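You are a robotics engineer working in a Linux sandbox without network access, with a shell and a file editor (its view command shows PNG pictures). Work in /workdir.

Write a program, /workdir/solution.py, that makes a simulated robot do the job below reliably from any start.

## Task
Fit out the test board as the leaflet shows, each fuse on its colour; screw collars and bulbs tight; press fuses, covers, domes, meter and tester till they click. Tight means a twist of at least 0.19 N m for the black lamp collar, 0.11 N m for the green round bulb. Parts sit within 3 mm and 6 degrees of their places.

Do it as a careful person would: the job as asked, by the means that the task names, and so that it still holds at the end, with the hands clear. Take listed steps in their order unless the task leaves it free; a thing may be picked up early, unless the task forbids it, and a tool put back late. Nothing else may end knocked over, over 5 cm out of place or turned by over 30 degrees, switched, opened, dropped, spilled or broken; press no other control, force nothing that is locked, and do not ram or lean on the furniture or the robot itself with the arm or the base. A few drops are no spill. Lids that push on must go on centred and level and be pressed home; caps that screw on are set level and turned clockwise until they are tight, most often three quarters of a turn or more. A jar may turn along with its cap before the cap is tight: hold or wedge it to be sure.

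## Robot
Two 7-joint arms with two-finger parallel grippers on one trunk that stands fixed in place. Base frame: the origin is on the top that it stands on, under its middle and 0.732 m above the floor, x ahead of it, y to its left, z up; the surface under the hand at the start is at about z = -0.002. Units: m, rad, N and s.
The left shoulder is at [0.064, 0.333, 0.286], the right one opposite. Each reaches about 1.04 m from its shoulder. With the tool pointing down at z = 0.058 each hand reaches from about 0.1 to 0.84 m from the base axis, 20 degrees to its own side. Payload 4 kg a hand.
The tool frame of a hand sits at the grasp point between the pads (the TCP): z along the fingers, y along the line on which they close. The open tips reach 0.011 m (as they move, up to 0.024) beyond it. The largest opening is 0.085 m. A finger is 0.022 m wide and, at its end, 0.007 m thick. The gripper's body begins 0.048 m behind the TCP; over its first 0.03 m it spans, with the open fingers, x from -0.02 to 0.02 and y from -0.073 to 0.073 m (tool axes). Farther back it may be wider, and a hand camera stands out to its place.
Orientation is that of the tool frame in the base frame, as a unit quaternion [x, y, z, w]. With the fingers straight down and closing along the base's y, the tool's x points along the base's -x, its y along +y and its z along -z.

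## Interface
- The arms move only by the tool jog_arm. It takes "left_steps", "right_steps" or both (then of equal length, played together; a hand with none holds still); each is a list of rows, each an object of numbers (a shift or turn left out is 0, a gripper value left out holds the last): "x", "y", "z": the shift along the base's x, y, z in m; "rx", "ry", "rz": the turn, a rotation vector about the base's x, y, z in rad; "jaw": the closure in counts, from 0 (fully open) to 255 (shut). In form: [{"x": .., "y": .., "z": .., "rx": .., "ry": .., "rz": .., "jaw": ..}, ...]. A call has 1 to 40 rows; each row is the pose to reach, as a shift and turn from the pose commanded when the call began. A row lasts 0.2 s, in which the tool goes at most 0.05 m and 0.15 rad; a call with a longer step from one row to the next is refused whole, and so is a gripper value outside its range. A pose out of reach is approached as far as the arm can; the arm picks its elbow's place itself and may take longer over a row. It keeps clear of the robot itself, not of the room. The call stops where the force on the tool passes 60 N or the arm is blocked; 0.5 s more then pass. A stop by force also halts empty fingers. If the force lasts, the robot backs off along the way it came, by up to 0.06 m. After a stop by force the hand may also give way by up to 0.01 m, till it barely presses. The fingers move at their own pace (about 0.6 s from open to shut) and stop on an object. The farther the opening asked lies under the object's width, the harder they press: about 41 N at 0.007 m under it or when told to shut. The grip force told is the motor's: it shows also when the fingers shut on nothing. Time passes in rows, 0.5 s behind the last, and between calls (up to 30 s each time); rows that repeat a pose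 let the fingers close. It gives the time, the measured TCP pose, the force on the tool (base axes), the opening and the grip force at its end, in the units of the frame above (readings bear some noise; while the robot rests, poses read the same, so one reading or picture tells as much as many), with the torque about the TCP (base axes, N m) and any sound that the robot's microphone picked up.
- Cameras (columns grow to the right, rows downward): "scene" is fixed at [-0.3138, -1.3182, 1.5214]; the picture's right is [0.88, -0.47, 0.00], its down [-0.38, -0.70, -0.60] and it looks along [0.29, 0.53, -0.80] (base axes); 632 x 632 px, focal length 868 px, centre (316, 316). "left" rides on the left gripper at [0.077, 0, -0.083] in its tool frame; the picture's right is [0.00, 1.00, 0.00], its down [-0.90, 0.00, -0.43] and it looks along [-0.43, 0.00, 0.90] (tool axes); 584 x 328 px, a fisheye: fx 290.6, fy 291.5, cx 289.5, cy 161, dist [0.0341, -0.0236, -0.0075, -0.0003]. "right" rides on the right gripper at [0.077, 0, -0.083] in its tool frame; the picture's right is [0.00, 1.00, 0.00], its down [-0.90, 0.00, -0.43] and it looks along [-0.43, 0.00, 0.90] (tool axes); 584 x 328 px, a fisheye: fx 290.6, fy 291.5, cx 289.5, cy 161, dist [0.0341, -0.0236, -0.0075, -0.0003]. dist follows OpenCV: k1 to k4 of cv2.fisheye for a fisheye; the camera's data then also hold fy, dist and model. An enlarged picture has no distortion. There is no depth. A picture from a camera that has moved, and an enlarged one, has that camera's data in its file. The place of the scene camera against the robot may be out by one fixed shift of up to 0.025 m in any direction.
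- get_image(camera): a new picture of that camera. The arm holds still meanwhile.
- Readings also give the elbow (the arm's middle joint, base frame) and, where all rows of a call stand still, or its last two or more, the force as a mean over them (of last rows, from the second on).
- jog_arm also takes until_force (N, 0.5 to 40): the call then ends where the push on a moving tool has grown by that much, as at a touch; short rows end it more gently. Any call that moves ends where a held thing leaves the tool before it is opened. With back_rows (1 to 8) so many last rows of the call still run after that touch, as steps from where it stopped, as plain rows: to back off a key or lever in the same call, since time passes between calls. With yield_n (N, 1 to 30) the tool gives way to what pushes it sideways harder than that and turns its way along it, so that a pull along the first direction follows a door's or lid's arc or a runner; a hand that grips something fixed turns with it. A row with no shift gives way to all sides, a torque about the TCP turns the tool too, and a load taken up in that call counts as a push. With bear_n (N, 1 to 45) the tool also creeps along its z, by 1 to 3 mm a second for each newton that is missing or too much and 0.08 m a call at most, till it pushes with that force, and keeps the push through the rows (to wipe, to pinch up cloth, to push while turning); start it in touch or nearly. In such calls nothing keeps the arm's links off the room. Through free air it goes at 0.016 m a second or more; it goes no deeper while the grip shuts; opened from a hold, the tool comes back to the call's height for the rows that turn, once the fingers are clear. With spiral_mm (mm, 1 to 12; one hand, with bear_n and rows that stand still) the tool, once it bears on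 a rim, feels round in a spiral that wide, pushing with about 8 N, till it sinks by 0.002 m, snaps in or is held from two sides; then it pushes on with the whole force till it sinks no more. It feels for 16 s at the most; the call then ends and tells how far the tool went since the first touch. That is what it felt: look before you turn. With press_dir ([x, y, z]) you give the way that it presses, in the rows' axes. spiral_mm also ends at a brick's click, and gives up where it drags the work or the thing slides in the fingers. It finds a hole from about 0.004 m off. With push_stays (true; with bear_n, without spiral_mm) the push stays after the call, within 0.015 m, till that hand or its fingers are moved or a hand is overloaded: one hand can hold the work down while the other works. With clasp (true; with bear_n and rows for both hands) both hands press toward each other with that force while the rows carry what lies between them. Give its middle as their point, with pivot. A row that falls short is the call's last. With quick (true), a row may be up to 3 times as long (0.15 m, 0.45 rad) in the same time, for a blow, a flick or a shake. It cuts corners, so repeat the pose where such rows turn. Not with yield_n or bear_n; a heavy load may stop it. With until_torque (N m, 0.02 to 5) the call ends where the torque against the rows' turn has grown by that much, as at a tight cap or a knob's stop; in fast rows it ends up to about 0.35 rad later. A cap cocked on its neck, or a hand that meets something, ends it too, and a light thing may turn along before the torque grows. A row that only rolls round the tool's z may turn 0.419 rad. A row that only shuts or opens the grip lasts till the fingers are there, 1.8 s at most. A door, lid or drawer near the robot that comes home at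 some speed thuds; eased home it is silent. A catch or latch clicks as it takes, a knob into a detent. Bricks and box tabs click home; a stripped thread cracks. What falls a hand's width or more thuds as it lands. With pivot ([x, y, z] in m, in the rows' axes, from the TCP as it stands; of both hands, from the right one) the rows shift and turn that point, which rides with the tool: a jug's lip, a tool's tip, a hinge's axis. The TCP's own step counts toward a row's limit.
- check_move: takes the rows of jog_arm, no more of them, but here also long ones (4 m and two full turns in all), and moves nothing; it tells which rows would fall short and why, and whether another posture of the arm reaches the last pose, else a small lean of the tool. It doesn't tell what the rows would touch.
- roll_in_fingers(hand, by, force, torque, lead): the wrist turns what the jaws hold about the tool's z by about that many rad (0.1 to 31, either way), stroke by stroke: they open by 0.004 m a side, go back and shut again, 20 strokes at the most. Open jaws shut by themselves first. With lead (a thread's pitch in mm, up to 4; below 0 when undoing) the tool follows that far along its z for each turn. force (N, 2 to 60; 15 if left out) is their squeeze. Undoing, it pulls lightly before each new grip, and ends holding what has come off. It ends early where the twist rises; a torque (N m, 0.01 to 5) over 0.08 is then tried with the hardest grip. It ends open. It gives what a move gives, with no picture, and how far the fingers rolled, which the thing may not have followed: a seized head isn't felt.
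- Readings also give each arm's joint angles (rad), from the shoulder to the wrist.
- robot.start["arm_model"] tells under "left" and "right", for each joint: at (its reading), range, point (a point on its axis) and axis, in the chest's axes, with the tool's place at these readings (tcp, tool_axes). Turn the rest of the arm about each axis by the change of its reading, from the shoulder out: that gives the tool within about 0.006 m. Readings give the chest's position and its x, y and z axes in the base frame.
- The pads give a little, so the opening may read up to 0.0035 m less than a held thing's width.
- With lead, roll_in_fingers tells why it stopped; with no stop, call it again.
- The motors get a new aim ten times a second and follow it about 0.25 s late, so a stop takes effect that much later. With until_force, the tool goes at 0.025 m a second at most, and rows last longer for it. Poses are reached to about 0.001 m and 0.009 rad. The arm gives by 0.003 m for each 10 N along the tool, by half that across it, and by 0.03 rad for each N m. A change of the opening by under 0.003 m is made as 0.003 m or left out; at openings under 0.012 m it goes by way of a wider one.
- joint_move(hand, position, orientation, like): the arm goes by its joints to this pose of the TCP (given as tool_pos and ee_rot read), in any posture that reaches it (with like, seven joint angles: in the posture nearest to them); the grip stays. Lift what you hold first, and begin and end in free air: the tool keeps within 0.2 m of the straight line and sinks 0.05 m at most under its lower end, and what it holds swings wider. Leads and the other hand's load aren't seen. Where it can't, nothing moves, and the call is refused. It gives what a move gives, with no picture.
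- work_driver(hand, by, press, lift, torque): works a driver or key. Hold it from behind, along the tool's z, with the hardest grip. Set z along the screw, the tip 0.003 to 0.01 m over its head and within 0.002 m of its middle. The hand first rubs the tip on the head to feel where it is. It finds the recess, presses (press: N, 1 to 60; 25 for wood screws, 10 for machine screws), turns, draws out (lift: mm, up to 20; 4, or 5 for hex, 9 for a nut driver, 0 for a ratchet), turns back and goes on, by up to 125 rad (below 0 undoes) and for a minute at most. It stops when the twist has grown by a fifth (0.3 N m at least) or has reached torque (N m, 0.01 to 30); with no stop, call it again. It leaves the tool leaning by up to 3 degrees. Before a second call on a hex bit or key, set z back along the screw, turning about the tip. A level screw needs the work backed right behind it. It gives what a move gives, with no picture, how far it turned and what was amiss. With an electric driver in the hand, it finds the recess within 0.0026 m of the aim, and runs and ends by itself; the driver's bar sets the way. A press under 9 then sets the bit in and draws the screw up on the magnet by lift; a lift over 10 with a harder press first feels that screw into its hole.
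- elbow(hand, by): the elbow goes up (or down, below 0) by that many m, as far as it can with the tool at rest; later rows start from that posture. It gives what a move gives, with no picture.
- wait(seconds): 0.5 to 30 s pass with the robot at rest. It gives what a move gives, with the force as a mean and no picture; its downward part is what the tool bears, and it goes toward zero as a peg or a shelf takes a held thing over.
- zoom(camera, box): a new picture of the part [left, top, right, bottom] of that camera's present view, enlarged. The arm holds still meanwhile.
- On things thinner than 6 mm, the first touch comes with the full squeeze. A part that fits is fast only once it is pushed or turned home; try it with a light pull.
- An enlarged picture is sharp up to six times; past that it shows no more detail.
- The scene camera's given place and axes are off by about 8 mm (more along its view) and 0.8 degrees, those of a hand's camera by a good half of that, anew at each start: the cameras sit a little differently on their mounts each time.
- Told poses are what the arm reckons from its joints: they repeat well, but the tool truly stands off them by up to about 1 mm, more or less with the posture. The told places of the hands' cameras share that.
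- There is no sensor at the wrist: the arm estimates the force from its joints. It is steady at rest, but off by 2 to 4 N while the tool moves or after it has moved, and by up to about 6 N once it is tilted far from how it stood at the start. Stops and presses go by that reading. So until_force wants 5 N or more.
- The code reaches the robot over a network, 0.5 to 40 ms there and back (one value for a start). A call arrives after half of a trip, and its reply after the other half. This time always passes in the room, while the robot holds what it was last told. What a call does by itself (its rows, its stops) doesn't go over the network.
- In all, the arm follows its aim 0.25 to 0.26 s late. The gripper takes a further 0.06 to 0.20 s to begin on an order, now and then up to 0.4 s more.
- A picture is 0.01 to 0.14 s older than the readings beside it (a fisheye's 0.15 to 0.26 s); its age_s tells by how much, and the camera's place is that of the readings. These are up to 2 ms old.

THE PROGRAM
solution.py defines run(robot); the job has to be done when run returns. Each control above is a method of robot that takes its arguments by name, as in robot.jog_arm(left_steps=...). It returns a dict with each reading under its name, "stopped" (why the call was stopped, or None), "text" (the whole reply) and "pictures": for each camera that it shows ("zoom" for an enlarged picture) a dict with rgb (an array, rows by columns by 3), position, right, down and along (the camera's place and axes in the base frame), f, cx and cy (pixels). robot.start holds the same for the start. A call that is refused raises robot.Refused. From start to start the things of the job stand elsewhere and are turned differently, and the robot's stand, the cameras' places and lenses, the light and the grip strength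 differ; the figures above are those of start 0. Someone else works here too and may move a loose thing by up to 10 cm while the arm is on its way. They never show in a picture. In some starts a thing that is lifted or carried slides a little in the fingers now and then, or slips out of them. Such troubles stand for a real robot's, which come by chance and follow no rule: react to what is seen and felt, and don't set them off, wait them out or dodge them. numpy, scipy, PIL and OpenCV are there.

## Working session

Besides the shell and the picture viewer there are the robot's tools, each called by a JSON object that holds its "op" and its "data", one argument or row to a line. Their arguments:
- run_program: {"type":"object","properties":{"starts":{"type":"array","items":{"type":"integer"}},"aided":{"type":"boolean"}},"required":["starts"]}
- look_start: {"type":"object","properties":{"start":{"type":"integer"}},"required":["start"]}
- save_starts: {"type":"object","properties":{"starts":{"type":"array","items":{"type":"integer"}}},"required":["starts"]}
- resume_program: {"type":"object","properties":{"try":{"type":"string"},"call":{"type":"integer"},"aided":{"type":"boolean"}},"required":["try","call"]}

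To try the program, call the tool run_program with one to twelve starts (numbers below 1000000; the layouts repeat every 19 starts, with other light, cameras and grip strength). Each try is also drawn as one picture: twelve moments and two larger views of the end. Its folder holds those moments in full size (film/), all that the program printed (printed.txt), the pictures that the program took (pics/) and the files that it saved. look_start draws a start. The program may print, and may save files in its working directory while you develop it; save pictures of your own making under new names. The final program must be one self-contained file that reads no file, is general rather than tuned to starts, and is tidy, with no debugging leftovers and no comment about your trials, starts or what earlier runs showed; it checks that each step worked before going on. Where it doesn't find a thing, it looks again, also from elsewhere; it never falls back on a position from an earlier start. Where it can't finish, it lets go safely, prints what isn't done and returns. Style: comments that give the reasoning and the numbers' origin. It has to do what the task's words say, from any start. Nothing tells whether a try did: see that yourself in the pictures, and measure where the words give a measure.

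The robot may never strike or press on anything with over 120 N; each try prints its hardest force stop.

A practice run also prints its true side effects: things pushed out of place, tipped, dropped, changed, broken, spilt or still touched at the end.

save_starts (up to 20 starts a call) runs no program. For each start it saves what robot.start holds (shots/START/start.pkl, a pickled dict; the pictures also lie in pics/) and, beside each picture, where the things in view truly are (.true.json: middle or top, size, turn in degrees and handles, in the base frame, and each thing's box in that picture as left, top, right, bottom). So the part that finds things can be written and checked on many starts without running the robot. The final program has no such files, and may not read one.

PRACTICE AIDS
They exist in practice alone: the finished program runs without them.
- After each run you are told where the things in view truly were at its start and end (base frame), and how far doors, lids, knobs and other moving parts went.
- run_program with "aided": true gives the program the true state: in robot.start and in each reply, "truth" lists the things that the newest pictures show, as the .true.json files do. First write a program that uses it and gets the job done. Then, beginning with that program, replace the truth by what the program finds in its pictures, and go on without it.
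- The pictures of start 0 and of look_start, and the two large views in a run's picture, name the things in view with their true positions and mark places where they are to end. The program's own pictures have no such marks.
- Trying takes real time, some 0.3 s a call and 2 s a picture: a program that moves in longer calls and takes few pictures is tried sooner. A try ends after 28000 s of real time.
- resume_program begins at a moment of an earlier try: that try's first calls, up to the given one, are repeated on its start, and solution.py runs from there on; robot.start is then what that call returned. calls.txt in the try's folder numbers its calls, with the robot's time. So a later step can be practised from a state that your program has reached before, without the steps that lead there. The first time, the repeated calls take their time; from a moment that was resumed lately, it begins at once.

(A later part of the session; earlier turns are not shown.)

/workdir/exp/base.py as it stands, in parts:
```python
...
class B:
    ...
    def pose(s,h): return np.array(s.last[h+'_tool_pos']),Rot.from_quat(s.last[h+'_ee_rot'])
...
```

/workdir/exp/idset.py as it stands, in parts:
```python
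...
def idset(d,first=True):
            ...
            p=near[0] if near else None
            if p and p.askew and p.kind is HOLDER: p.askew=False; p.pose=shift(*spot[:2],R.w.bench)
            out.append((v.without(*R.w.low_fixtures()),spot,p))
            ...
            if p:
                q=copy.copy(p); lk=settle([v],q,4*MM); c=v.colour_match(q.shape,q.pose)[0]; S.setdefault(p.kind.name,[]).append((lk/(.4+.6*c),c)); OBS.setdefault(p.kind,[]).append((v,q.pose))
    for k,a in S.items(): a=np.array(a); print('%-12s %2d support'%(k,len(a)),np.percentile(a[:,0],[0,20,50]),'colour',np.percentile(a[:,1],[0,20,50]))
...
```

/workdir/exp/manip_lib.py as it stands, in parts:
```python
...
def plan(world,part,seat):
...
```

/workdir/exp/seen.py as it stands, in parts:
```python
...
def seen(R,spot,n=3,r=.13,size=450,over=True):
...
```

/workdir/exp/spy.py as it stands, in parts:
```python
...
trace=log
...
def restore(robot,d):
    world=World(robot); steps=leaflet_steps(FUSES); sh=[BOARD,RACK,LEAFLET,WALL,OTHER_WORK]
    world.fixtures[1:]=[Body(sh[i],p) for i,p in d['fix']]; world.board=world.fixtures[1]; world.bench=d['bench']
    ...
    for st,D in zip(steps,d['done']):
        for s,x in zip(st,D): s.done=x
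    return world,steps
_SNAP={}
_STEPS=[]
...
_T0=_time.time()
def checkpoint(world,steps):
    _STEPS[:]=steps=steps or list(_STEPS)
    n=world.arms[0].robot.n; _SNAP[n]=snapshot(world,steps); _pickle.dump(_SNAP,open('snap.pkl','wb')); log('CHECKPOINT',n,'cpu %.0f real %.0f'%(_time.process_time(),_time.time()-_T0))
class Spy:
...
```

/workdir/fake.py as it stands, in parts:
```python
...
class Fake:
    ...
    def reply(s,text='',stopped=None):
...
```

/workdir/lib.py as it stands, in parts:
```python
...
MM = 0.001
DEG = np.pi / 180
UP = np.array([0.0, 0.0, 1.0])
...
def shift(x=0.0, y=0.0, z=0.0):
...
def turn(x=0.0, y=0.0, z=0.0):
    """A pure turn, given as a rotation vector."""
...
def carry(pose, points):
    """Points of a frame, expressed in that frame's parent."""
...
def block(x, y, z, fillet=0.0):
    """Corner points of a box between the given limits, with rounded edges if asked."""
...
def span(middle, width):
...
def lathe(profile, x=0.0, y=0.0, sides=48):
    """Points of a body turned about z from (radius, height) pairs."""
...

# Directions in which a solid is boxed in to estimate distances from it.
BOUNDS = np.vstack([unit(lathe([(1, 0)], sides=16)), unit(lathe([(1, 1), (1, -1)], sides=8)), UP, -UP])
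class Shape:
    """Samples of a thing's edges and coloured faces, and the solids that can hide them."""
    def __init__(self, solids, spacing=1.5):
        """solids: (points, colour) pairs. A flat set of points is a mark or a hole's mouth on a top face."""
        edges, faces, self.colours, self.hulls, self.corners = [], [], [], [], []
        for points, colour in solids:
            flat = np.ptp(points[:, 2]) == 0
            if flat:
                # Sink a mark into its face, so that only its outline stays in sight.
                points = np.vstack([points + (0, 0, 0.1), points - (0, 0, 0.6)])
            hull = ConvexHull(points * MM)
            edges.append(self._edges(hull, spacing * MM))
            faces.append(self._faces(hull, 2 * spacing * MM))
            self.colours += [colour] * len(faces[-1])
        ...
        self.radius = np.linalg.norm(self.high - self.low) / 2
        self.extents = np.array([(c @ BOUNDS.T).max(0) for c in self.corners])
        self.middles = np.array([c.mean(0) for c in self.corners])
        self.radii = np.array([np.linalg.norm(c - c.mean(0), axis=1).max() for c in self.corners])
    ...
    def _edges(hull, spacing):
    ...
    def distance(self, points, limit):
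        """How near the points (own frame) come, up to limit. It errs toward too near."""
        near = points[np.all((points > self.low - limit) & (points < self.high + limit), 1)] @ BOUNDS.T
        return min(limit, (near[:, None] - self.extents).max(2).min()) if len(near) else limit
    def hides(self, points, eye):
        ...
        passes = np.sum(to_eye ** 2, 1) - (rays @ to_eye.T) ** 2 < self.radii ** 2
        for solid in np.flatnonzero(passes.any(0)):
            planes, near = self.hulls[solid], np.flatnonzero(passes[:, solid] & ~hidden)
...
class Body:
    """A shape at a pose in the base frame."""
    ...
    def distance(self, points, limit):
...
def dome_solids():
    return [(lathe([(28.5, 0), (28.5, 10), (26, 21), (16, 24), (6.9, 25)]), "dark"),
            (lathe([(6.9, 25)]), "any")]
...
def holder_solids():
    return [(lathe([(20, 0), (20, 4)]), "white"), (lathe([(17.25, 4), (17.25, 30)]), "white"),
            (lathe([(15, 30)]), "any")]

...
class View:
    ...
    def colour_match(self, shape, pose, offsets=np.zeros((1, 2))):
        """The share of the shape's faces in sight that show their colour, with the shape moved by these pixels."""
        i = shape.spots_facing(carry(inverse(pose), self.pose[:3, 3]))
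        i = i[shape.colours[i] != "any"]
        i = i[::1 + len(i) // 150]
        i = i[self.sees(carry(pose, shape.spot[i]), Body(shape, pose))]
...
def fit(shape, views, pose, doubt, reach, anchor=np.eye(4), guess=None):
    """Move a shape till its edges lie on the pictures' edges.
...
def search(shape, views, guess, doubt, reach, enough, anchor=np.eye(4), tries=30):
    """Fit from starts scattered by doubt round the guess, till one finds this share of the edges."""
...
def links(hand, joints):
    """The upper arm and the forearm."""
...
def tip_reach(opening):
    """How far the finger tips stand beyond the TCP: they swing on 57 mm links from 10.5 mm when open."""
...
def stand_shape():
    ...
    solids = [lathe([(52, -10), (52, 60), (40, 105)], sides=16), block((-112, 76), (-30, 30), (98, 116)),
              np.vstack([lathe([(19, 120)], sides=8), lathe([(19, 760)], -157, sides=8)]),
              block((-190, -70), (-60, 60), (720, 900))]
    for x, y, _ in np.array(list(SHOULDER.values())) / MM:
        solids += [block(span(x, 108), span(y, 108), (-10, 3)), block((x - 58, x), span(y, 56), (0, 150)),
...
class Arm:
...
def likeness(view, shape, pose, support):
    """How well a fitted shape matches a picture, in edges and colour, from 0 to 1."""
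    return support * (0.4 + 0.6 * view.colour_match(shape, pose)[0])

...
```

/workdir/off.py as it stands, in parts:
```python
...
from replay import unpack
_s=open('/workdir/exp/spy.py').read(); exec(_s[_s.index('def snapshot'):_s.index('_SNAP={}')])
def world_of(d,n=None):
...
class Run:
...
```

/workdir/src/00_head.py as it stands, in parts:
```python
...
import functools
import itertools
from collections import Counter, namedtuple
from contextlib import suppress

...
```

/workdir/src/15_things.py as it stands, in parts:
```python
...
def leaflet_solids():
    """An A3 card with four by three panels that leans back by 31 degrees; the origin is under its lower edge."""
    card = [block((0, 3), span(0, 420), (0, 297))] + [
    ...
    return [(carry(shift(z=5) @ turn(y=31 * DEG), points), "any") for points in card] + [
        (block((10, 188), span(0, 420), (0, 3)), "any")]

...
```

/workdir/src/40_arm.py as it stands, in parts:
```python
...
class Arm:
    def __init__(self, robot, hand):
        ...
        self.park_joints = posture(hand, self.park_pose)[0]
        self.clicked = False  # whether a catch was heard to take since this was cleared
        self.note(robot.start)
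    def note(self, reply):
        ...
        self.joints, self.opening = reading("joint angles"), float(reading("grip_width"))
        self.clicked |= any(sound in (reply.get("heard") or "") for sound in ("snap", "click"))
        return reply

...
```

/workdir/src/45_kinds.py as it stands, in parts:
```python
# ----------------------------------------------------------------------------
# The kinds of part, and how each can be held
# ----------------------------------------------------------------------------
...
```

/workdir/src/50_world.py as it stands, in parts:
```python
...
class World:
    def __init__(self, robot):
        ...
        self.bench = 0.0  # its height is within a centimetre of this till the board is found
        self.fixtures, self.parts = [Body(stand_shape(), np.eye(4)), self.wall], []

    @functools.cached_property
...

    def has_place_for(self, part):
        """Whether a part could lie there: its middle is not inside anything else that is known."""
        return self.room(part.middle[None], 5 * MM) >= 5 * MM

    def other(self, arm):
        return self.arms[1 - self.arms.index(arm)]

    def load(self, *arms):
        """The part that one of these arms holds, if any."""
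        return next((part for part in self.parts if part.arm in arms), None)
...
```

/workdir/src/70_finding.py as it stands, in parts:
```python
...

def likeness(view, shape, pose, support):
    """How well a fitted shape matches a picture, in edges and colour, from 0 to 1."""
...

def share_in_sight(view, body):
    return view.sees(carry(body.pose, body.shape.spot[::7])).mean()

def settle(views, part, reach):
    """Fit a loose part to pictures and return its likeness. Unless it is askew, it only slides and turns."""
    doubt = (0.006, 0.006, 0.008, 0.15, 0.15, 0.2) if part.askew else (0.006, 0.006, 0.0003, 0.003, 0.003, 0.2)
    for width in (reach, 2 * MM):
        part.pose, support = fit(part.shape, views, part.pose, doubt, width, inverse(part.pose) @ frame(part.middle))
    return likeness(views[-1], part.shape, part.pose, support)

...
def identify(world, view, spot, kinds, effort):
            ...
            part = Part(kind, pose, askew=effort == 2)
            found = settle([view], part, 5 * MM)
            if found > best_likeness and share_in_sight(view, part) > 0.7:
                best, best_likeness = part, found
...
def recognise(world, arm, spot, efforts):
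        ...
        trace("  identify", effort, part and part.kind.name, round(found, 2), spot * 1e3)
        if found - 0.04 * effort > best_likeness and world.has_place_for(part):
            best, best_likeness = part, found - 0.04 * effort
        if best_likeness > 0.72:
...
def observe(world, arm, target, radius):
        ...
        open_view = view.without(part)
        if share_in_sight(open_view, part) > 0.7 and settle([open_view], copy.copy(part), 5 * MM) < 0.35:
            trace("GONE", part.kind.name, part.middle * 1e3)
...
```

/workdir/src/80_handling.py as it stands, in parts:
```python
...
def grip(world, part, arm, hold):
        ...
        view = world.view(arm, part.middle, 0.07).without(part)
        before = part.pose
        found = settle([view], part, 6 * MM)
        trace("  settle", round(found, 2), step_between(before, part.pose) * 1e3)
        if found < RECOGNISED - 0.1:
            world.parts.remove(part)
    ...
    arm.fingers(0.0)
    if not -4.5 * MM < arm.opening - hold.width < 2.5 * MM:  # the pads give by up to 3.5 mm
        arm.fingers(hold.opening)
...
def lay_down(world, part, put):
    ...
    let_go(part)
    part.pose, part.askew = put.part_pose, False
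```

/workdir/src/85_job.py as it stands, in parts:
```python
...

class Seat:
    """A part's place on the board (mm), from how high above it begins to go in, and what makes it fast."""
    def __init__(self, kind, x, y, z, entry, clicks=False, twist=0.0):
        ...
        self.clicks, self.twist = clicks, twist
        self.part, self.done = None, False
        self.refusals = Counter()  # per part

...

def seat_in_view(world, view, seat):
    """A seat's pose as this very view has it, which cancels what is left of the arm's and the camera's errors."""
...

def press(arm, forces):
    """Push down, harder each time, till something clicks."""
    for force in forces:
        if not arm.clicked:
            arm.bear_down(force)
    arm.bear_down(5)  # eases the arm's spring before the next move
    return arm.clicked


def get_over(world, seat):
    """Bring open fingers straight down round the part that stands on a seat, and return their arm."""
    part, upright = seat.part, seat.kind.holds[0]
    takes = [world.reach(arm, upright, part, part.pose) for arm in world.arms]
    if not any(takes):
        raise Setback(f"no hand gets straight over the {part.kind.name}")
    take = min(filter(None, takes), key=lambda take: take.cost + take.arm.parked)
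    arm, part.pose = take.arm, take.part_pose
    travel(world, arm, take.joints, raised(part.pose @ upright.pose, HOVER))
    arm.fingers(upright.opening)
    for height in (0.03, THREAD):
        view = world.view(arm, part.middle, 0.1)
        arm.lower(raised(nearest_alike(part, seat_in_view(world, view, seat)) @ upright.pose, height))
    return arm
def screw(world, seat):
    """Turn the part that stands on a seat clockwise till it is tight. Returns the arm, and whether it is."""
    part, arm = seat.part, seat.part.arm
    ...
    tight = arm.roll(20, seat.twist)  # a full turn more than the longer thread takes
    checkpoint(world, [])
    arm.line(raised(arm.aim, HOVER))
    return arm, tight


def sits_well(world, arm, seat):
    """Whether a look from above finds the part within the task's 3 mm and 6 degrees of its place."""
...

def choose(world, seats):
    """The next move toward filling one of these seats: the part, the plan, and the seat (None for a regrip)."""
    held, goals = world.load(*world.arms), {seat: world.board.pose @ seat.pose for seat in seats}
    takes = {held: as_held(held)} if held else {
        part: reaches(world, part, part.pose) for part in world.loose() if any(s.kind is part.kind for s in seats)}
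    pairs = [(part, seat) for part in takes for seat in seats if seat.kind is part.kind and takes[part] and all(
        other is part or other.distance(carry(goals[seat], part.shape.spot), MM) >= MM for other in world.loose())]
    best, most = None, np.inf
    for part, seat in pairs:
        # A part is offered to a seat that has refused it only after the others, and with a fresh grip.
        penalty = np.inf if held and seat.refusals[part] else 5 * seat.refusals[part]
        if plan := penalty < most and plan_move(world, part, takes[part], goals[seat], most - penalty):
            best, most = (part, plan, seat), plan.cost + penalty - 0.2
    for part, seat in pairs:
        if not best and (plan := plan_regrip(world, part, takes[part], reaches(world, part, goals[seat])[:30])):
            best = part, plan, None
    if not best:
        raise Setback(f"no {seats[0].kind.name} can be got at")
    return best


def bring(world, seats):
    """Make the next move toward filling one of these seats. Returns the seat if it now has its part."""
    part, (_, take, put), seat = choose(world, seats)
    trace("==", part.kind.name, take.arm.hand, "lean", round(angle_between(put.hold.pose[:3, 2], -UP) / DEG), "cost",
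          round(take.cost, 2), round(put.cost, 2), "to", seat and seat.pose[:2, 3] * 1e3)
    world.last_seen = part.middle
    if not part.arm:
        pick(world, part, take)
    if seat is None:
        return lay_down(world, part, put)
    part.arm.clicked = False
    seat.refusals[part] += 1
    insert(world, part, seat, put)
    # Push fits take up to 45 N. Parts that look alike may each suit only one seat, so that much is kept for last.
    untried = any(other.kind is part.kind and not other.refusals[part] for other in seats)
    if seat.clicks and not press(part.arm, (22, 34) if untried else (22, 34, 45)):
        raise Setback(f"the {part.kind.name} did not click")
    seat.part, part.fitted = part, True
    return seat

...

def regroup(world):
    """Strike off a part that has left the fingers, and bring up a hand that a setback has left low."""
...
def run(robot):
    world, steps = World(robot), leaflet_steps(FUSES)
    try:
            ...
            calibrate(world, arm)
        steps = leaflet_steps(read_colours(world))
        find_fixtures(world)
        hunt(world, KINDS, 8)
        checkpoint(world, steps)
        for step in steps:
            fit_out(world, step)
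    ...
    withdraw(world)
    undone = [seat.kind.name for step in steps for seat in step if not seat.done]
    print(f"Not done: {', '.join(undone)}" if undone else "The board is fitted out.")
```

View /workdir/view/a.png

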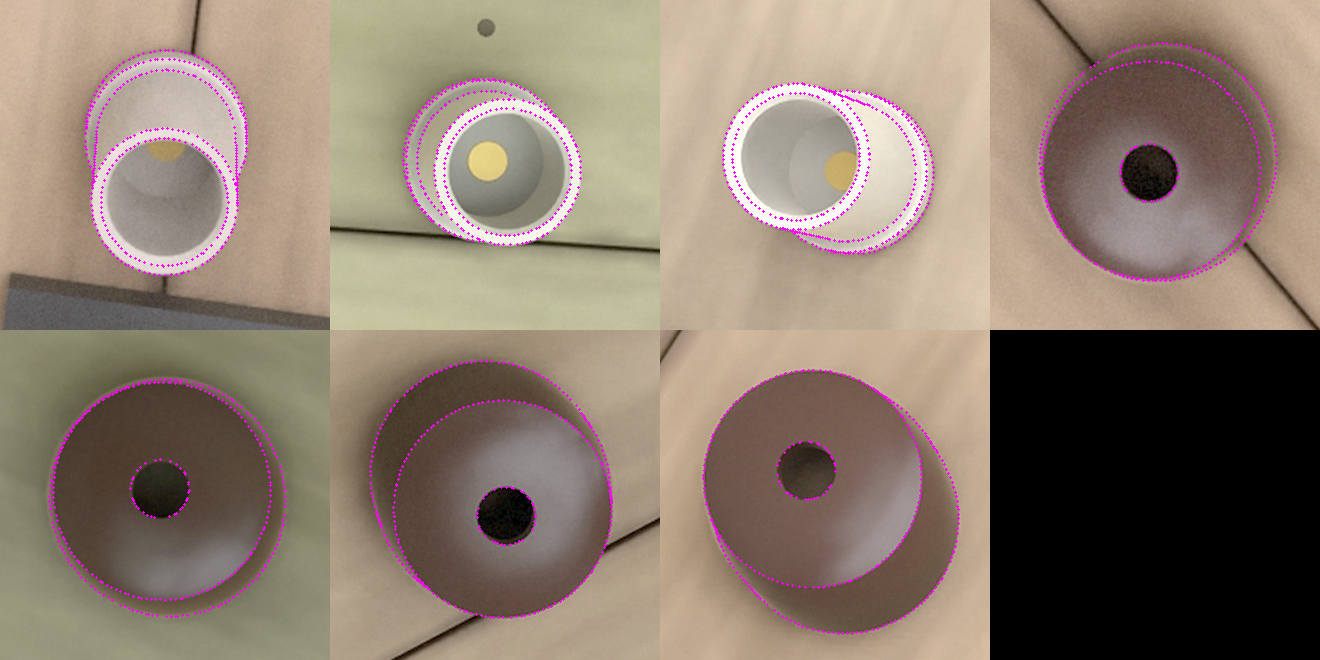

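```bash
cd /workdir && cat > /tmp/e.py <<'EOF'
import sys; sys.path.insert(0,'/workdir')
from sub import *
sub('src/10_shape.py','''        self.extents = np.array([(c @ BOUNDS.T).max(0) for c in self.corners])
''','''        self.bounds = np.unique(np.vstack([BOUNDS, *[h[:, :3] for h in self.hulls if len(h) == 6]]).round(4), axis=0)
        self.extents = np.array([(c @ self.bounds.T).max(0) for c in self.corners])
''')
sub('src/10_shape.py',"1)] @ BOUNDS.T","1)] @ self.bounds.T")
sub('src/10_shape.py',"# Directions in which a solid is boxed in to estimate distances from it.","# Directions in which a solid is boxed in to estimate distances from it; a leaning block adds its own.")
sub('src/10_shape.py','''        edges, faces, self.colours, self.hulls, self.corners = [], [], [], [], []
        for points, colour in solids:
            flat = np.ptp(points[:, 2]) == 0
            if flat:
                # Sink a mark into its face, so that only its outline stays in sight.
                points = np.vstack([points + (0, 0, 0.1), points - (0, 0, 0.6)])
            hull = ConvexHull(points * MM)
            edges.append(self._edges(hull, spacing * MM))
''','''        edges, faces, self.colours, self.hulls, self.corners = [], [], [], [], []
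        self.flat = np.array([np.ptp(points[:, 2]) == 0 for points, _ in solids])
        for (points, colour), flat in zip(solids, self.flat):
            hull = ConvexHull((np.vstack([points + 0.1 * UP, points - 0.6 * UP]) if flat else points) * MM)
            samples = self._edges(hull, spacing * MM)
            edges.append(samples[samples[:, 0, 2] > points[0, 2] * MM] if flat else samples)
''')
sub('src/10_shape.py',"np.flatnonzero(passes.any(0))","np.flatnonzero(passes.any(0) & ~self.flat)")
sub('src/15_things.py','''(lathe([(17.25, 4), (17.25, 30)]), "white"),
            (lathe([(15, 30)]), "any")]''','''(lathe([(17.25, 3), (17.25, 28.6)]), "white"),
            (lathe([(13.7, 28.6)]), "any"), (lathe([(17.25, 29.9)]), "any")]''')
sub('src/15_things.py',"(28.5, 10), (26, 21), (16, 24)","(28.5, 10), (26.2, 20.3), (25.3, 21.2), (16, 24)")
sub('src/30_body.py','''              np.vstack([lathe([(19, 120)], sides=8), lathe([(19, 760)], -157, sides=8)]),
              block((-190, -70), (-60, 60), (720, 900))]
''','''              carry(shift(z=116) @ turn(y=-13.8 * DEG), block(span(0, 38), span(0, 38), (0, 660))),
              block((-190, -70), (-60, 60), (720, 900))]
''')
sub('src/20_view.py','''        i = i[shape.colours[i] != "any"]
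''','''        i = i[(shape.colours[i] != "any") & (shape.facing[i] @ pose[2, :3] > 0.1)]  # steep faces mirror the bench
''')
sub('src/70_finding.py','''    """How well a fitted shape matches a picture, in edges and colour, from 0 to 1."""
    return support * (0.4 + 0.6 * view.colour_match(shape, pose)[0])''','''    """How well a fitted shape matches a picture, from 0 to 1. Glints may spoil a quarter of its colour."""
    return support * min(0.4 + 0.8 * view.colour_match(shape, pose)[0], 1)''')
sub('exp/idset.py','lk/(.4+.6*c)','lk/min(.4+.8*c,1)')
sub('exp/idset.py',"            if p and p.askew","            if d[-3:]=='122' and np.linalg.norm(spot[:2]-(.21,-.839))<.02: p=Part(HOLDER,None,True)\n            if p and p.askew")
EOF
python3 /tmp/e.py; python3 exp/idset.py | head -17; python3 exp/why.py 018_start114 018_start119 018_start121 018_start131; python3 exp/t17.py 018_start131 | sed 's/array//g;s/np.float64//'; python3 -c "
from lib import *
print([len(s.bounds) for s in (LEAFLET,BOARD,stand_shape(),hand_shape(85))])"
```

```text
meter         8 support [0.8  0.88 0.93] colour [0.94 0.96 0.97]
switch dome  19 support [0.67 0.75 0.86] colour [0.69 0.76 0.81]
fuse cover   25 support [0.84 0.95 0.99] colour [0.98 0.99 1.  ]
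switch       16 support [0.74 0.79 0.82] colour [0.95 0.99 1.  ]
blue fuse     9 support [0.75 0.78 0.82] colour [0.95 0.99 1.  ]
yellow fuse   8 support [0.74 0.78 0.79] colour [0.99 0.99 0.99]
red fuse      8 support [0.74 0.77 0.78] colour [0.92 0.97 0.98]
lamp collar  16 support [0.77 0.85 0.87] colour [0.99 1.   1.  ]
tester        9 support [0.76 0.81 0.85] colour [0.97 0.97 0.98]
bulb         18 support [0.58 0.77 0.83] colour [0.81 0.98 1.  ]
lamp holder  16 support [0.82 0.84 0.92] colour [0.99 0.99 1.  ]
lamp holder
 0 mid    0.01    0.00 size   40.27   40.30 z   3.83   3.69 d [-0.12  0.15 -0.15  0.15  3.83 -0.31] n 1912 sup 0.93
 1 mid    0.01    0.01 size   34.55   34.56 z   3.00  29.77 d [-0.02  0.03 -0.02  0.04 -0.    1.17] n 1819 sup 0.89
 2 mid    0.01   -0.00 size   27.43   27.40 z  28.00  28.46 d [-0.01  0.03 -0.   -0.   -0.   -0.24] n 1234 sup 0.98
 3 mid    0.01    0.01 size   34.56   34.57 z  29.30  29.76 d [-0.02  0.04 -0.02  0.04  0.   -0.24] n 1473 sup 0.95
switch dome
018_start114 blue fuse [ 0.02 -0.09  0.01] board [-241.19  268.56   10.82] tilt 0 False 2 {'l z0 stand': 41, 'r z0 stand': 33, 'r ik': 20, 'l ik': 12, 'r z0 bench': 6, 'l z0 bench': 4, 'l OK': 2}
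018_start119 bulb [ 0.47 -0.21  0.01] board [ 177.79 -229.9    18.91] tilt 77 False 0 {'r z0 rack': 50, 'r z0 bench': 45, 'l ik': 38, 'l z0 rack': 33, 'l z0 bench': 30, 'r z0 rack+leaflet': 6, 'l z0 board+rack+bulb+lamp collar+lamp holder': 2}
018_start121 bulb [ 0.49 -0.28  0.02] board [ 158.74 -197.81   18.91] tilt 77 False 0 {'l ik': 74, 'r z0 rack': 31, 'r z0 bench': 30, 'r ik': 20, 'r z0 rack+leaflet': 15, 'l z0 bench': 13, 'l z0 rack': 13}
018_start131 tester [ 0.5  -1.02  0.02] board [ 299.43 -377.98   21.72] tilt 9 False 0 {'l ik': 62, 'r ik': 50, 'r z0 leaflet': 11, 'r z0 bench': 1}
018_start131 10 [(4.5, 0.4, 45, 57), (4.8, 0.4, 45, 56), (4.9, 0.4, 45, 57), (4.9, 0.4, 45, 57)] 6.9s
   plan ((8.0), ([-0.14, -0.08,  0.99,  0.5 , -0.4 , -0.  ]), ([ 0.03, -1.  , -0.01,  0.78,  0.03, -0.62])) 0.7s
018_start131 11 [(4.5, 0.3, 45, 57), (4.6, 0.4, 45, 57), (4.6, 0.5, 45, 56), (4.8, 0.4, 45, 57)] 6.5s
   plan ((8.2), ([-0.14, -0.08,  0.99,  0.5 , -0.4 , -0.  ]), ([ 0.03, -1.  , -0.02,  0.79,  0.04, -0.61])) 0.8s
[38, 34, 38, 34]
```

```bash
cd /workdir
grep -h -E "^== |bear_n" runs/018_start1*/log.txt | python3 -c "
import sys,re,collections
out=collections.defaultdict(list);k=None
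for l in sys.stdin:
    if l.startswith('=='): k=re.match(r'== (.*?) (left|right)',l)[1].split()[-1]; out[k].append(''); continue
    f=re.search(r'bear_n.: (\d+)',l)[1]; h=re.search(r'heard: ?([^|\n]*)',l)
    if f!='5' or h: out[k][-1]+=f+(':'+h[1].strip() if h else '')+','
for k,v in out.items(): print(k,' '.join(x.rstrip(',') for x in v if x))
"; awk '/== switch dome/{f=1} /== meter/{f=0} f' runs/018_start121/log.txt | grep -E "^==|bear_n|lowered|in hand|SETB" | cut -c1-170 | sed "s/jog_arm//; s/'rows': 10, 'dz': -*0.0//; s/  */ /g" | head -50
```

```text
fuse 22:snap 22:snap 22:snap 22:snap 22:snap 22:snap 22:snap 22:snap 22:snap 22:snap 22:snap 22:snap 22:snap 22:snap 22:snap 22:snap 22:snap 22:snap 22:snap 22:snap 22:snap 22:snap 22:snap
cover 22,34 22,34 22,34 22,34 22,34 22:snap 22:snap 22:snap 22,34 22,34 22:snap 22:snap 22:snap 22:snap 22:snap 22:snap 22,34 22,34 22:snap 22:snap 22:snap 22:snap 22,34 22:snap 22:snap 22,34 22:snap 22,34 22:snap 22:snap 22,34 22:snap 22,34 22:snap 22:snap
switch 
dome 22:snap 22,34:snap 22,34:snap 22:snap 22,34 22,34 22,34,45 22,34,45 22,34,45 22,34,45:snap,5:pop 22,34,45 22,34:snap 22,34:snap 22:snap 22:snap 22,34,45 22,34:snap 22:snap 22,34:snap 22:snap 22:snap
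meter 22:snap 22:snap 22,34:snap 22,34:snap 22,34:snap 22:snap 22:snap
tester 22:snap 22,34:snap 22:snap 22:snap 22:snap 22:snap
holder 
collar 
bulb 
== switch dome right lean 0 cost 0.71 0.41 to [-52. -52.]
 in hand 0.78 [ 0.57 0.06 -0.4 2.87 0.52 2.84]
 in hand 0.77 [ 0.55 -0.11 -0.21 4.38 -0.14 2.82]
 lowered [0.13 0.4 1.6 ]
 #264 459.6 r {'bear_n': 22, } [ 271.6 -150.5 44.5] F [-2.3, -1.6, 22.4] Tz 0.12 w 56.9 40.7 
 #265 462.1 r {'bear_n': 34, } [ 271.7 -150.2 40.4] F [-2.3, -2.1, 34.2] Tz 0.08 w 56.9 40.5 
 #266 464.7 r {'bear_n': 5, } [ 271.5 -150.2 40.6] F [-0.3, -0.3, 5.9] Tz 0.03 w 56.9 40.3 
SETBACK the switch dome did not click
== switch dome right lean 0 cost 0 0.05 to None
 in hand 0.81 [ 1.23 -0.08 3.74 3.87 5.26 2.87]
== switch dome right lean 0 cost 0.11 0.41 to [-52. -52.]
 in hand 0.8 [-0.13 0.03 0.31 3.32 3.34 -1.92]
 in hand 0.8 [-0.49 -0.13 0.24 3.44 2.97 -1.92]
 lowered [0.35 0.08 1.79]
 #290 507.4 r {'bear_n': 22, } [ 271.1 -151.5 44.2] F [-3.2, -2.5, 21.3] Tz -0.03 w 56.9 41.1 
 #291 509.9 r {'bear_n': 34, } [ 271.3 -151.5 40.4] F [-3.4, -0.1, 32.2] Tz 0.0 w 56.9 41.0 
 #292 512.4 r {'bear_n': 5, } [ 270.8 -152. 40.7] F [0.0, 0.1, 2.3] Tz -0.05 w 56.9 40.4 
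SETBACK the switch dome did not click
== switch dome right lean 0 cost 0 0.04 to None
 in hand 0.88 [ 0.11 -0.09 4.03 2.61 10.31 -2.06]
== switch dome left lean 0 cost 0.7 0.3 to [ -52. -138.]
 in hand 0.77 [ 0.34 -0.17 -0.68 0.81 4.3 1.63]
 in hand 0.77 [ 0.46 -0.22 -0.39 0.24 3.78 1.85]
 lowered [0.31 0.09 0.96]
 #320 560.6 l {'bear_n': 22, } [ 278.8 -237.7 45.2] F [-2.3, 8.0, 21.8] Tz -0.04 w 56.9 40.5 
 #321 563.1 l {'bear_n': 34, } [ 279.1 -239.5 40.7] F [-3.7, 11.2, 33.7] Tz -0.01 w 56.4 41.3 
 #322 565.6 l {'bear_n': 45, } [ 279.2 -239.5 40.7] F [-5.8, 16.3, 45.1] Tz -0.15 w 56.4 40.8 
 #323 568.1 l {'bear_n': 5, } [ 279.2 -238.8 40.7] F [1.4, 0.0, 5.1] Tz -0.16 w 56.4 40.5 
SETBACK the switch dome did not click
== switch dome left lean 0 cost 0 0.02 to None
 in hand 0.81 [ 1.93 -0.04 3.85 -0.16 18.14 1.84]
== switch dome right lean -9 cost 1.18 0.84 to [ -52. -138.]
 in hand 0.85 [-0.01 -0.03 -0.08 0.54 -3.6 0.86]
 in hand 0.84 [-0.03 -0.01 0.18 0.92 -4.24 1. ]
 lowered [-0.14 -0.05 1.67]
 #350 614.5 r {'bear_n': 22, } [ 279.1 -235.9 44.9] F [-0.6, -1.5, 21.5] Tz -0.13 w 56.4 40.7 
 #351 617.0 r {'bear_n': 34, } [ 279.3 -235.9 42. ] F [-0.8, -2.4, 33.1] Tz 0.0 w 56.4 39.2 
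 #352 619.5 r {'bear_n': 45, } [ 279.3 -235.9 41.9] F [-1.9, -3.0, 44.6] Tz -0.01 w 56.4 39.5 
 #353 622.0 r {'bear_n': 5, } [ 278.6 -236.2 42. ] F [1.2, -1.2, 4.4] Tz 0.03 w 56.4 39.9 
SETBACK the switch dome did not click
== switch dome right lean -9 cost 0 0.5 to None
 in hand 0.88 [ 0.5 0.03 3.1 -0.7 3.33 1.41]
== switch dome right lean 0 cost 0.01 0.41 to [-52. -52.]
 in hand 0.79 [ 0.41 -0.05 -0.43 1.12 -1.85 -0.25]
 in hand 0.79 [-0.15 0.29 -0.47 -0.24 -2.09 -0.68]
 lowered [-0.17 0.08 1.31]
 #378 666.3 r {'bear_n': 22, } [ 271.2 -151.1 44.5] F [-2.3, -2.1, 21.8] Tz -0.03 w 56.9 40.8 
 #379 668.8 r {'bear_n': 34, } [ 271.7 -150.9 40.5] F [-3.0, -0.4, 32.3] Tz -0.08 w 56.9 40.8 
 #380 671.3 r {'bear_n': 45, } [ 271.7 -150.9 40.4] F [-4.6, -1.3, 44.4] Tz 0.03 w 56.9 41.8 
 #381 673.8 r {'bear_n': 5, } [ 271.7 -151.1 40.7] F [-0.9, 0.1, 5.5] Tz 0.0 w 56.9 40.8 
```

```bash
cd /workdir && cat > /tmp/e.py <<'EOF'
import sys; sys.path.insert(0,'/workdir')
from sub import *
sub('src/15_things.py','''        (block((10, 188), span(0, 420), (0, 3)), "any")]''','''        (block((10, 188), span(0, 420), (0, 3)), "any"), (block((150, 188), span(0, 300), (0, 200)), "any")]''')
sub('src/15_things.py','that leans back by 31 degrees; the origin is under its lower edge.','that leans back by 31 degrees on a stand; origin under its lower edge.')
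between('src/50_world.py','    def has_place_for','    def other','''    def has_place_for(self, part):
        """Whether a part could lie so: on a seat of its own, or sunk into nothing and, if askew, leaning on something."""
        points, doubt = carry(part.pose, part.shape.spot), 6 * MM
        room = self.room(points, doubt)
        return (points[:, 2].min() > self.bench - doubt and room > -doubt and (room < doubt or not part.askew)
                or any(apart(self.board.pose @ seat.pose, part.pose) < 15 * MM
                       for step in self.steps for seat in step if seat.kind is part.kind and not seat.part))

''')
sub('src/50_world.py',"self.fixtures, self.parts = [Body(stand_shape(), np.eye(4)), self.wall], []","self.fixtures, self.parts = [Body(stand_shape(), np.eye(4)), self.wall], []\n        self.steps = leaflet_steps(FUSES)")
# seats move to the kinds' section
s=open('/workdir/src/85_job.py').read(); i=s.index('class Seat:'); j=s.index('def seat_in_view')
open('/workdir/src/45_kinds.py','a').write('\n\n'+s[i:j].rstrip()+'\n'); open('/workdir/src/85_job.py','w').write(s[:i]+s[j:])
sub('src/45_kinds.py',"# The kinds of part, and how each can be held","# The kinds of part, how each can be held, and where it belongs")
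sub('src/45_kinds.py',"        self.part, self.done = None, False\n","        self.part, self.arm, self.done = None, None, False  # what was put on it, and by which arm\n")
between('src/70_finding.py','def likeness','def share_in_sight','')
sub('src/70_finding.py','''"""Fit a loose part to pictures and return its likeness. Unless it is askew, it only slides and turns."""''','''"""Fit a loose part to a view and return the share of its edges found. Unless askew, it only slides and turns."""''')
sub('src/70_finding.py','def settle(views,','def settle(view,')
sub('src/70_finding.py','fit(part.shape, views, part.pose','fit(part.shape, [view], part.pose')
sub('src/70_finding.py','    return likeness(views[-1], part.shape, part.pose, support)','    return support')
sub('src/70_finding.py','''            found = settle([view], part, 5 * MM)
            if found > best_likeness and share_in_sight(view, part) > 0.7:''','''            found = settle(view, part, 5 * MM)
            found *= min(0.4 + 0.8 * view.colour_match(part.shape, part.pose)[0], 1)  # glints may spoil a quarter
            if found > best_likeness and share_in_sight(view, part) > 0.7 and world.has_place_for(part):''')
sub('src/70_finding.py'," > best_likeness and world.has_place_for(part):\n            best, best_likeness = part, found - "," > best_likeness:\n            best, best_likeness = part, found - ")
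sub('src/70_finding.py','settle([open_view],','settle(open_view,')
sub('src/80_handling.py','''        before = part.pose
        found = settle([view], part, 6 * MM)
        trace("  settle", round(found, 2), step_between(before, part.pose) * 1e3)
        if found < RECOGNISED - 0.1:''','''        support = settle(view, part, 6 * MM)
        trace("  settle", round(support, 2), part.middle * 1e3)
        if support < 0.5:''')
sub('src/80_handling.py','''    if not -4.5 * MM < arm.opening - hold.width < 2.5 * MM:  # the pads give by up to 3.5 mm''','''    if not hold.width - 4.5 * MM < arm.opening < hold.opening - 7.5 * MM:  # the pads give by up to 3.5 mm''')
sub('src/80_handling.py','''    part.pose, part.askew = put.part_pose, False
''','''    part.pose, part.askew, world.last_seen = put.part_pose, False, put.part_pose[:3, 3]
    observe(world, arm, part.middle, 0.16)
''')
sub('src/40_arm.py','''        self.clicked |= any(sound in (reply.get("heard") or "") for sound in ("snap", "click"))
''','''        for sound in re.findall("snap|click|pop", reply.get("heard") or ""):
            self.clicked = sound != "pop"
''')
sub('src/40_arm.py',"# whether a catch was heard to take since this was cleared","# whether a catch was heard to take, and not to let go again")
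sub('src/00_head.py','import itertools\n','import itertools\nimport re\n')
between('src/85_job.py','def press(','def get_over','''def press(arm, forces):
    """Push down, harder each time, till something clicks."""
    for force in forces:
        if not arm.clicked:
            arm.bear_down(force)
    arm.bear_down(6)  # eases the arm's spring before the next move


def press_on_top(arm, part):
    """From over a part, press it with the finger tips, which cannot slide past it as a grip does."""
    gap = 16 * MM if part.kind is DOME else 0.0  # astride the switch's toggle
    top = carry(part.pose, part.shape.high[2] * UP)
    tool = frame(top, arm.aim[:3, :3]) @ shift(z=3 * MM - tip_reach(gap))
    arm.fingers(gap)
    arm.line(raised(tool, 25 * MM))
    arm.lower(tool)
    press(arm, (30, 40, 50))  # push fits take up to 45 N, and the reading may be 4 N off
    arm.line(raised(arm.aim, HOVER))


''')
between('src/85_job.py','def choose','def regroup','''def choose(world, seats):
    """The next move toward filling one of these seats: the part, the plan, and the seat (None for a regrip)."""
    held, goals = world.load(*world.arms), {seat: world.board.pose @ seat.pose for seat in seats}
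    takes = {held: as_held(held)} if held else {
        part: reaches(world, part, part.pose) for part in world.loose() if any(s.kind is part.kind for s in seats)}
    pairs = [(part, seat) for part in takes for seat in seats if seat.kind is part.kind and all(
        other is part or other.distance(carry(goals[seat], part.shape.spot), MM) >= MM for other in world.loose())]
    best, most = None, np.inf
    for part, seat in pairs:
        # A part is offered to a seat that has refused it only after the others, and with a fresh grip.
        penalty = np.inf if held and seat.refusals[part] else 5 * seat.refusals[part]
        if plan := penalty < most and plan_move(world, part, takes[part], goals[seat], most - penalty):
            best, most = (part, plan, seat), plan.cost + penalty - 0.2
    for part, seat in sorted(pairs, key=lambda pair: not takes[pair[0]]):
        if not best and (plan := plan_regrip(world, part, takes[part] or rough_reaches(world, part),
                                             reaches(world, part, goals[seat])[:30])):
            best = part, plan, None
    if not best:
        world.parts = [part for part in world.parts if part.arm or part not in takes]  # they may have been misjudged
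        raise Setback(f"no {seats[0].kind.name} can be got at")
    return best


def bring(world, seats):
    """Make the next move toward filling one of these seats. Returns the seat if it now has its part."""
    part, (_, take, put), seat = choose(world, seats)
    trace("==", part.kind.name, take.arm.hand, "lean", round(angle_between(put.hold.pose[:3, 2], -UP) / DEG), "cost",
          round(take.cost, 2), round(put.cost, 2), "to", seat and seat.pose[:2, 3] * 1e3)
    arm, world.last_seen = take.arm, part.middle
    if not part.arm:
        pick(world, part, take)
    if seat is None:
        return lay_down(world, part, put)
    arm.clicked = False
    seat.refusals[part] += 1
    insert(world, part, seat, put)
    if seat.clicks:
        press(arm, (22, 32))  # the grip holds no more
    # Covers look alike, but each suits only one fuse.
    if part.kind is COVER and not arm.clicked and any(not other.refusals[part] for other in seats):
        raise Setback("this cover belongs on another fuse")
    seat.part, seat.arm, part.fitted = part, arm, True
    return seat


def finish(world, seat):
    """Make a part fast, let go of it and check it. One that fails counts as loose again."""
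    part, fast = seat.part, True
    if seat.twist:
        fast = screw(world, seat)
    elif part.arm:
        let_go(part)
        if seat.clicks and not seat.arm.clicked:
            press_on_top(seat.arm, part)
    seat.done = seat.arm.clicked if seat.clicks else sits_well(world, seat) and fast
    if not seat.done:
        seat.part, part.fitted, part.askew = None, False, True
        raise Setback(f"the {part.kind.name} does not sit as it should")
    part.pose = nearest_alike(part, world.board.pose @ seat.pose)


''')
sub('src/85_job.py','''    return arm, tight
''','''    seat.arm = arm
    return tight
''')
sub('src/85_job.py','Returns the arm, and whether it is.','Returns whether it is.')
sub('src/85_job.py','def sits_well(world, arm, seat):','def sits_well(world, seat):')
sub('src/85_job.py','''    view = world.view(arm, part.middle, 0.1)
    place =''','''    view = world.view(seat.arm, part.middle, 0.1)
    place =''')
sub('src/85_job.py','world, steps = World(robot), leaflet_steps(FUSES)','world = World(robot)')
sub('src/85_job.py','        steps = leaflet_steps(read','        world.steps = leaflet_steps(read')
sub('src/85_job.py','''        checkpoint(world, steps)
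        for step in steps:''','''        checkpoint(world)
        for step in world.steps:''')
sub('src/85_job.py','for step in steps for seat','for step in world.steps for seat')
s=open('/workdir/src/85_job.py').read().replace('checkpoint(world, [])','checkpoint(world)'); open('/workdir/src/85_job.py','w').write(s)
sub('exp/spy.py','''def checkpoint(world,steps):
    _STEPS[:]=steps=steps or list(_STEPS)
''','''def checkpoint(world):
    steps=world.steps
''')
sub('exp/spy.py','steps=leaflet_steps(FUSES);','steps=world.steps;')
sub('exp/spy.py','''        for s,x in zip(st,D): s.done=x
''','''        for s,x in zip(st,D):
            s.done=x; s.arm=world.arms[1]; s.part=next((p for p in world.parts if p.fitted and p.kind is s.kind and apart(p.pose,world.board.pose@s.pose)<.035),None)
''')
sub('exp/idset.py','lk=settle([v],q,4*MM)','lk=settle(v,q,4*MM)')
sub('exp/idset.py','lk/min(.4+.8*c,1)','lk')
EOF
python3 /tmp/e.py; cat build.py; grep -n -E "CHECKPOINT|roll_in|^==" runs/018_start126/log.txt | tail -17 | cut -c1-330; grep -h -E "^== |bear_n|SETB" runs/018_start117/log.txt | sed -n 10,48p | grep -E "^==|SETB" | cut -c1-90
```

```text
"""build.py [final | extra files]: src/*.py -> lib.py (and solution.py). `final` strips the trace()/checkpoint() statements."""
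import ast,glob,sys
src=''.join(open(f).read() for f in sorted(glob.glob('/workdir/src/*.py')))
open('/workdir/lib.py','w').write(src+"\ntrace=print\ndef checkpoint(*a): pass\n")
if sys.argv[1:]==['final']:
    lines=src.split('\n'); drop=set()
    for n in ast.walk(ast.parse(src)):
        if isinstance(n,ast.Expr) and isinstance(n.value,ast.Call) and getattr(n.value.func,'id','') in('trace','checkpoint'): drop|=set(range(n.lineno-1,n.end_lineno))
    open('/workdir/solution.py','w').write('\n'.join(l for i,l in enumerate(lines) if i not in drop).rstrip('\n')+'\n')
elif len(sys.argv)>1:
    open('/workdir/solution.py','w').write(src.rstrip('\n')+'\n'+''.join(open(f).read() for f in sys.argv[1:]))
777:CHECKPOINT 476 cpu 64 real 1155
779:== bulb right lean 54 cost 0 1.26 to None
789:CHECKPOINT 485 cpu 66 real 1176
790:== bulb right lean 54 cost 1.24 2.85 to [ 52. -52.]
812:CHECKPOINT 499 cpu 67 real 1209
814:== bulb right lean 54 cost 0 1.25 to None
822:CHECKPOINT 506 cpu 69 real 1225
823:== bulb right lean 63 cost 0.78 3.3 to [  52. -138.]
860:  #534 1066.5 roll_in_fingers r {'by': 20, 'force': 20, 'torque': 0.165, 'lead': 2.0} [ 386.3 -290.8   89.2] F [-2.2, -0.9, 1.5] Tz -0.01 w 65.7 0.0 fingers rolled: 9.006 | strokes: 5 | stopped: the twist at the wrist rose to the torque asked for
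861:CHECKPOINT 534 cpu 70 real 1326
866:CHECKPOINT 536 cpu 70 real 1329
867:== bulb right lean 102 cost 1.37 1.49 to None
887:CHECKPOINT 552 cpu 73 real 1365
888:== bulb right lean 54 cost 1.24 3.0 to [ 52. -52.]
927:  #582 1197.1 roll_in_fingers r {'by': 20, 'force': 20, 'torque': 0.165, 'lead': 2.0} [ 384.7 -205.4   89.5] F [-1.3, 2.4, -0.1] Tz -0.03 w 64.7 0.1 fingers rolled: 9.093 | strokes: 5 | stopped: the twist at the wrist rose to the torque asked for
928:CHECKPOINT 582 cpu 75 real 1477
933:CHECKPOINT 584 cpu 75 real 1479
== fuse cover right lean -9 cost 0.61 0.69 to [-52.  34.]
SETBACK the fuse cover did not click
== fuse cover right lean -9 cost 0 0.54 to None
== fuse cover left lean 0 cost 0.77 0.6 to [-52. 150.]
SETBACK the fuse cover is not where it was
== fuse cover right lean -9 cost 0.5 0.69 to [-52.  34.]
SETBACK the fuse cover did not click
== fuse cover right lean -9 cost 0 0.5 to None
== fuse cover right lean -9 cost 0.58 0.69 to [-52.  34.]
SETBACK the fuse cover did not click
== fuse cover right lean -9 cost 0 0.57 to None
== fuse cover left lean 0 cost 0.77 0.6 to [-52. 150.]
SETBACK the fuse cover did not click
== fuse cover left lean 0 cost 0 0.09 to None
== fuse cover right lean -18 cost 1.66 1.28 to [-52.  92.]
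SETBACK the fuse cover did not click
== fuse cover right lean -18 cost 0 1.25 to [-52. 150.]
== fuse cover right lean -18 cost 1.0 2.58 to [-52.  92.]
== fuse cover right lean -45 cost 3.37 3.03 to [-52.  34.]
SETBACK the fuse cover is not where it was
```

```bash
cd /workdir && python3 - <<'EOF'
from sub import *
sub('src/85_job.py','key=lambda pair: not takes[pair[0]]):','key=lambda pair: (not takes[pair[0]], pair[1].refusals[pair[0]])):')
EOF
sed -n '800,813p' runs/018_start126/log.txt | cut -c1-150; grep -n -B3 "^== bulb" runs/018_start126/log.txt | head -5 | cut -c1-100
cat > exp/twist1.py <<'EOF'


def _run(robot):
    world,steps=restore(robot,_pickle.loads(SNAP))
    for seat,top in zip(steps[STEP],(0.6,3.0)):
        seat.part.pose=raised(world.board.pose@seat.pose,-THREAD)
        arm=get_over(world,seat); arm.lower(raised(arm.aim,-THREAD))
        def T(): r=arm.robot.r.wait(seconds=1); return r[arm.hand+'_ft_torque'][2],r
        def sweep(angles,top):
            home=arm.aim; out=[]; t0=T()[0]
            for a in angles:
                r=arm.jog([home@turn(z=a)]*2); t,_=T(); out.append('%.0f/%.0f:%.2f%s'%(a*1e3,step_between(home,arm.pose)[5]*1e3,t,r.get('heard') or ''))
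                if abs(t-t0)>top or r.get('heard'): break
            print(arm.hand,'w %.1f t0 %.2f'%(arm.opening*1e3,t0),' '.join(out))
        sweep([-.1,-.2,-.3,-.28,-.26,-.24],9)
        arm.fingers(0.0)
        sweep(np.r_[np.arange(.005,.05,.005),np.arange(.05,.3,.025),np.arange(.3,1.5,.1)],top)
        arm.fingers(.06); arm.line(raised(arm.aim,HOVER))
EOF
cat > exp/mk.py <<'EOF'
"""mk.py RUN N FILE [code]: dev solution that runs FILE's _run with SNAP = that checkpoint"""
import sys,pickle,os
S=pickle.load(open(f'/workdir/runs/{sys.argv[1]}/snap.pkl','rb'))[int(sys.argv[2])]
open('/tmp/snap.py','w').write('\nSNAP=%r\n%s\n'%(pickle.dumps(S),'\n'.join(sys.argv[4:])))
os.system('cd /workdir; python3 build.py exp/spy.py /tmp/snap.py '+sys.argv[3])
EOF
python3 exp/mk.py 018_start126 584 exp/twist1.py STEP=8; tail -8 runs/018_start126/calls.txt | cut -c1-100
```

```text
  #493 950.9 jog_arm r {'rows': 2, 'dz': 0.0} [ 420.6 -598.2   33. ] F [-2.1, 1.1, -1.1] Tz -0.1 w 43.9 41.7 
  #494 952.5 jog_arm r {'rows': 5, 'dz': 70.0} [ 420.9 -598.3  102.7] F [-1.9, 0.3, -0.3] Tz -0.24 w 43.9 41.7 
  #495 954.2 joint_move r {} [ 420.4 -600.8  223.4] F [0.2, 0.8, -1.7] Tz -0.01 w 43.9 41.6 
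  #496 957.0 joint_move r {} [ 506.2 -742.   244.3] F [-2.2, 3.4, -1.0] Tz -0.18 w 43.9 42.0 
  #497 959.7 joint_move r {} [ 632.7 -686.1  297. ] F [1.4, 0.1, 2.4] Tz -0.26 w 43.9 41.7 
  # joint_move REFUSED it found no way there; nothing moved
  #498 963.0 joint_move r {} [ 631.8 -686.7  417.6] F [0.2, -1.7, 1.8] Tz -0.02 w 43.9 41.6 
  # joint_move REFUSED it found no way there; nothing moved
  # joint_move REFUSED it found no way there; nothing moved
  #499 965.1 joint_move r {} [ 630.8 -688.3  537.3] F [-0.3, 1.5, 1.4] Tz -0.27 w 43.9 41.2 
  # joint_move REFUSED it found no way there; nothing moved
SETBACK no clear way there
CHECKPOINT 499 cpu 67 real 1209
  #500 966.1 jog_arm r {'rows': 2, 'dz': 0.0} [ 630.7 -688.   537.6] F [-0.3, 1.5, 1.4] Tz -0.26 w 43.9 41.8 
719-  board 0.76 [0.12 0.61 0.22]
720-  inspect 0.86 [-0.03  0.06  0.38  0.88 -1.48  0.74]
721-CHECKPOINT 441 cpu 59 real 1073
722:== bulb right lean -102 cost 2.24 1.44 to None
--
579 1150.3 s jog_arm
580 1150.4 s zoom
581 1152.6 s jog_arm
582 1197.1 s roll_in_fingers
583 1198.6 s jog_arm
584 1198.7 s zoom
585 1202.6 s joint_move
586 1206.3 s joint_move
```

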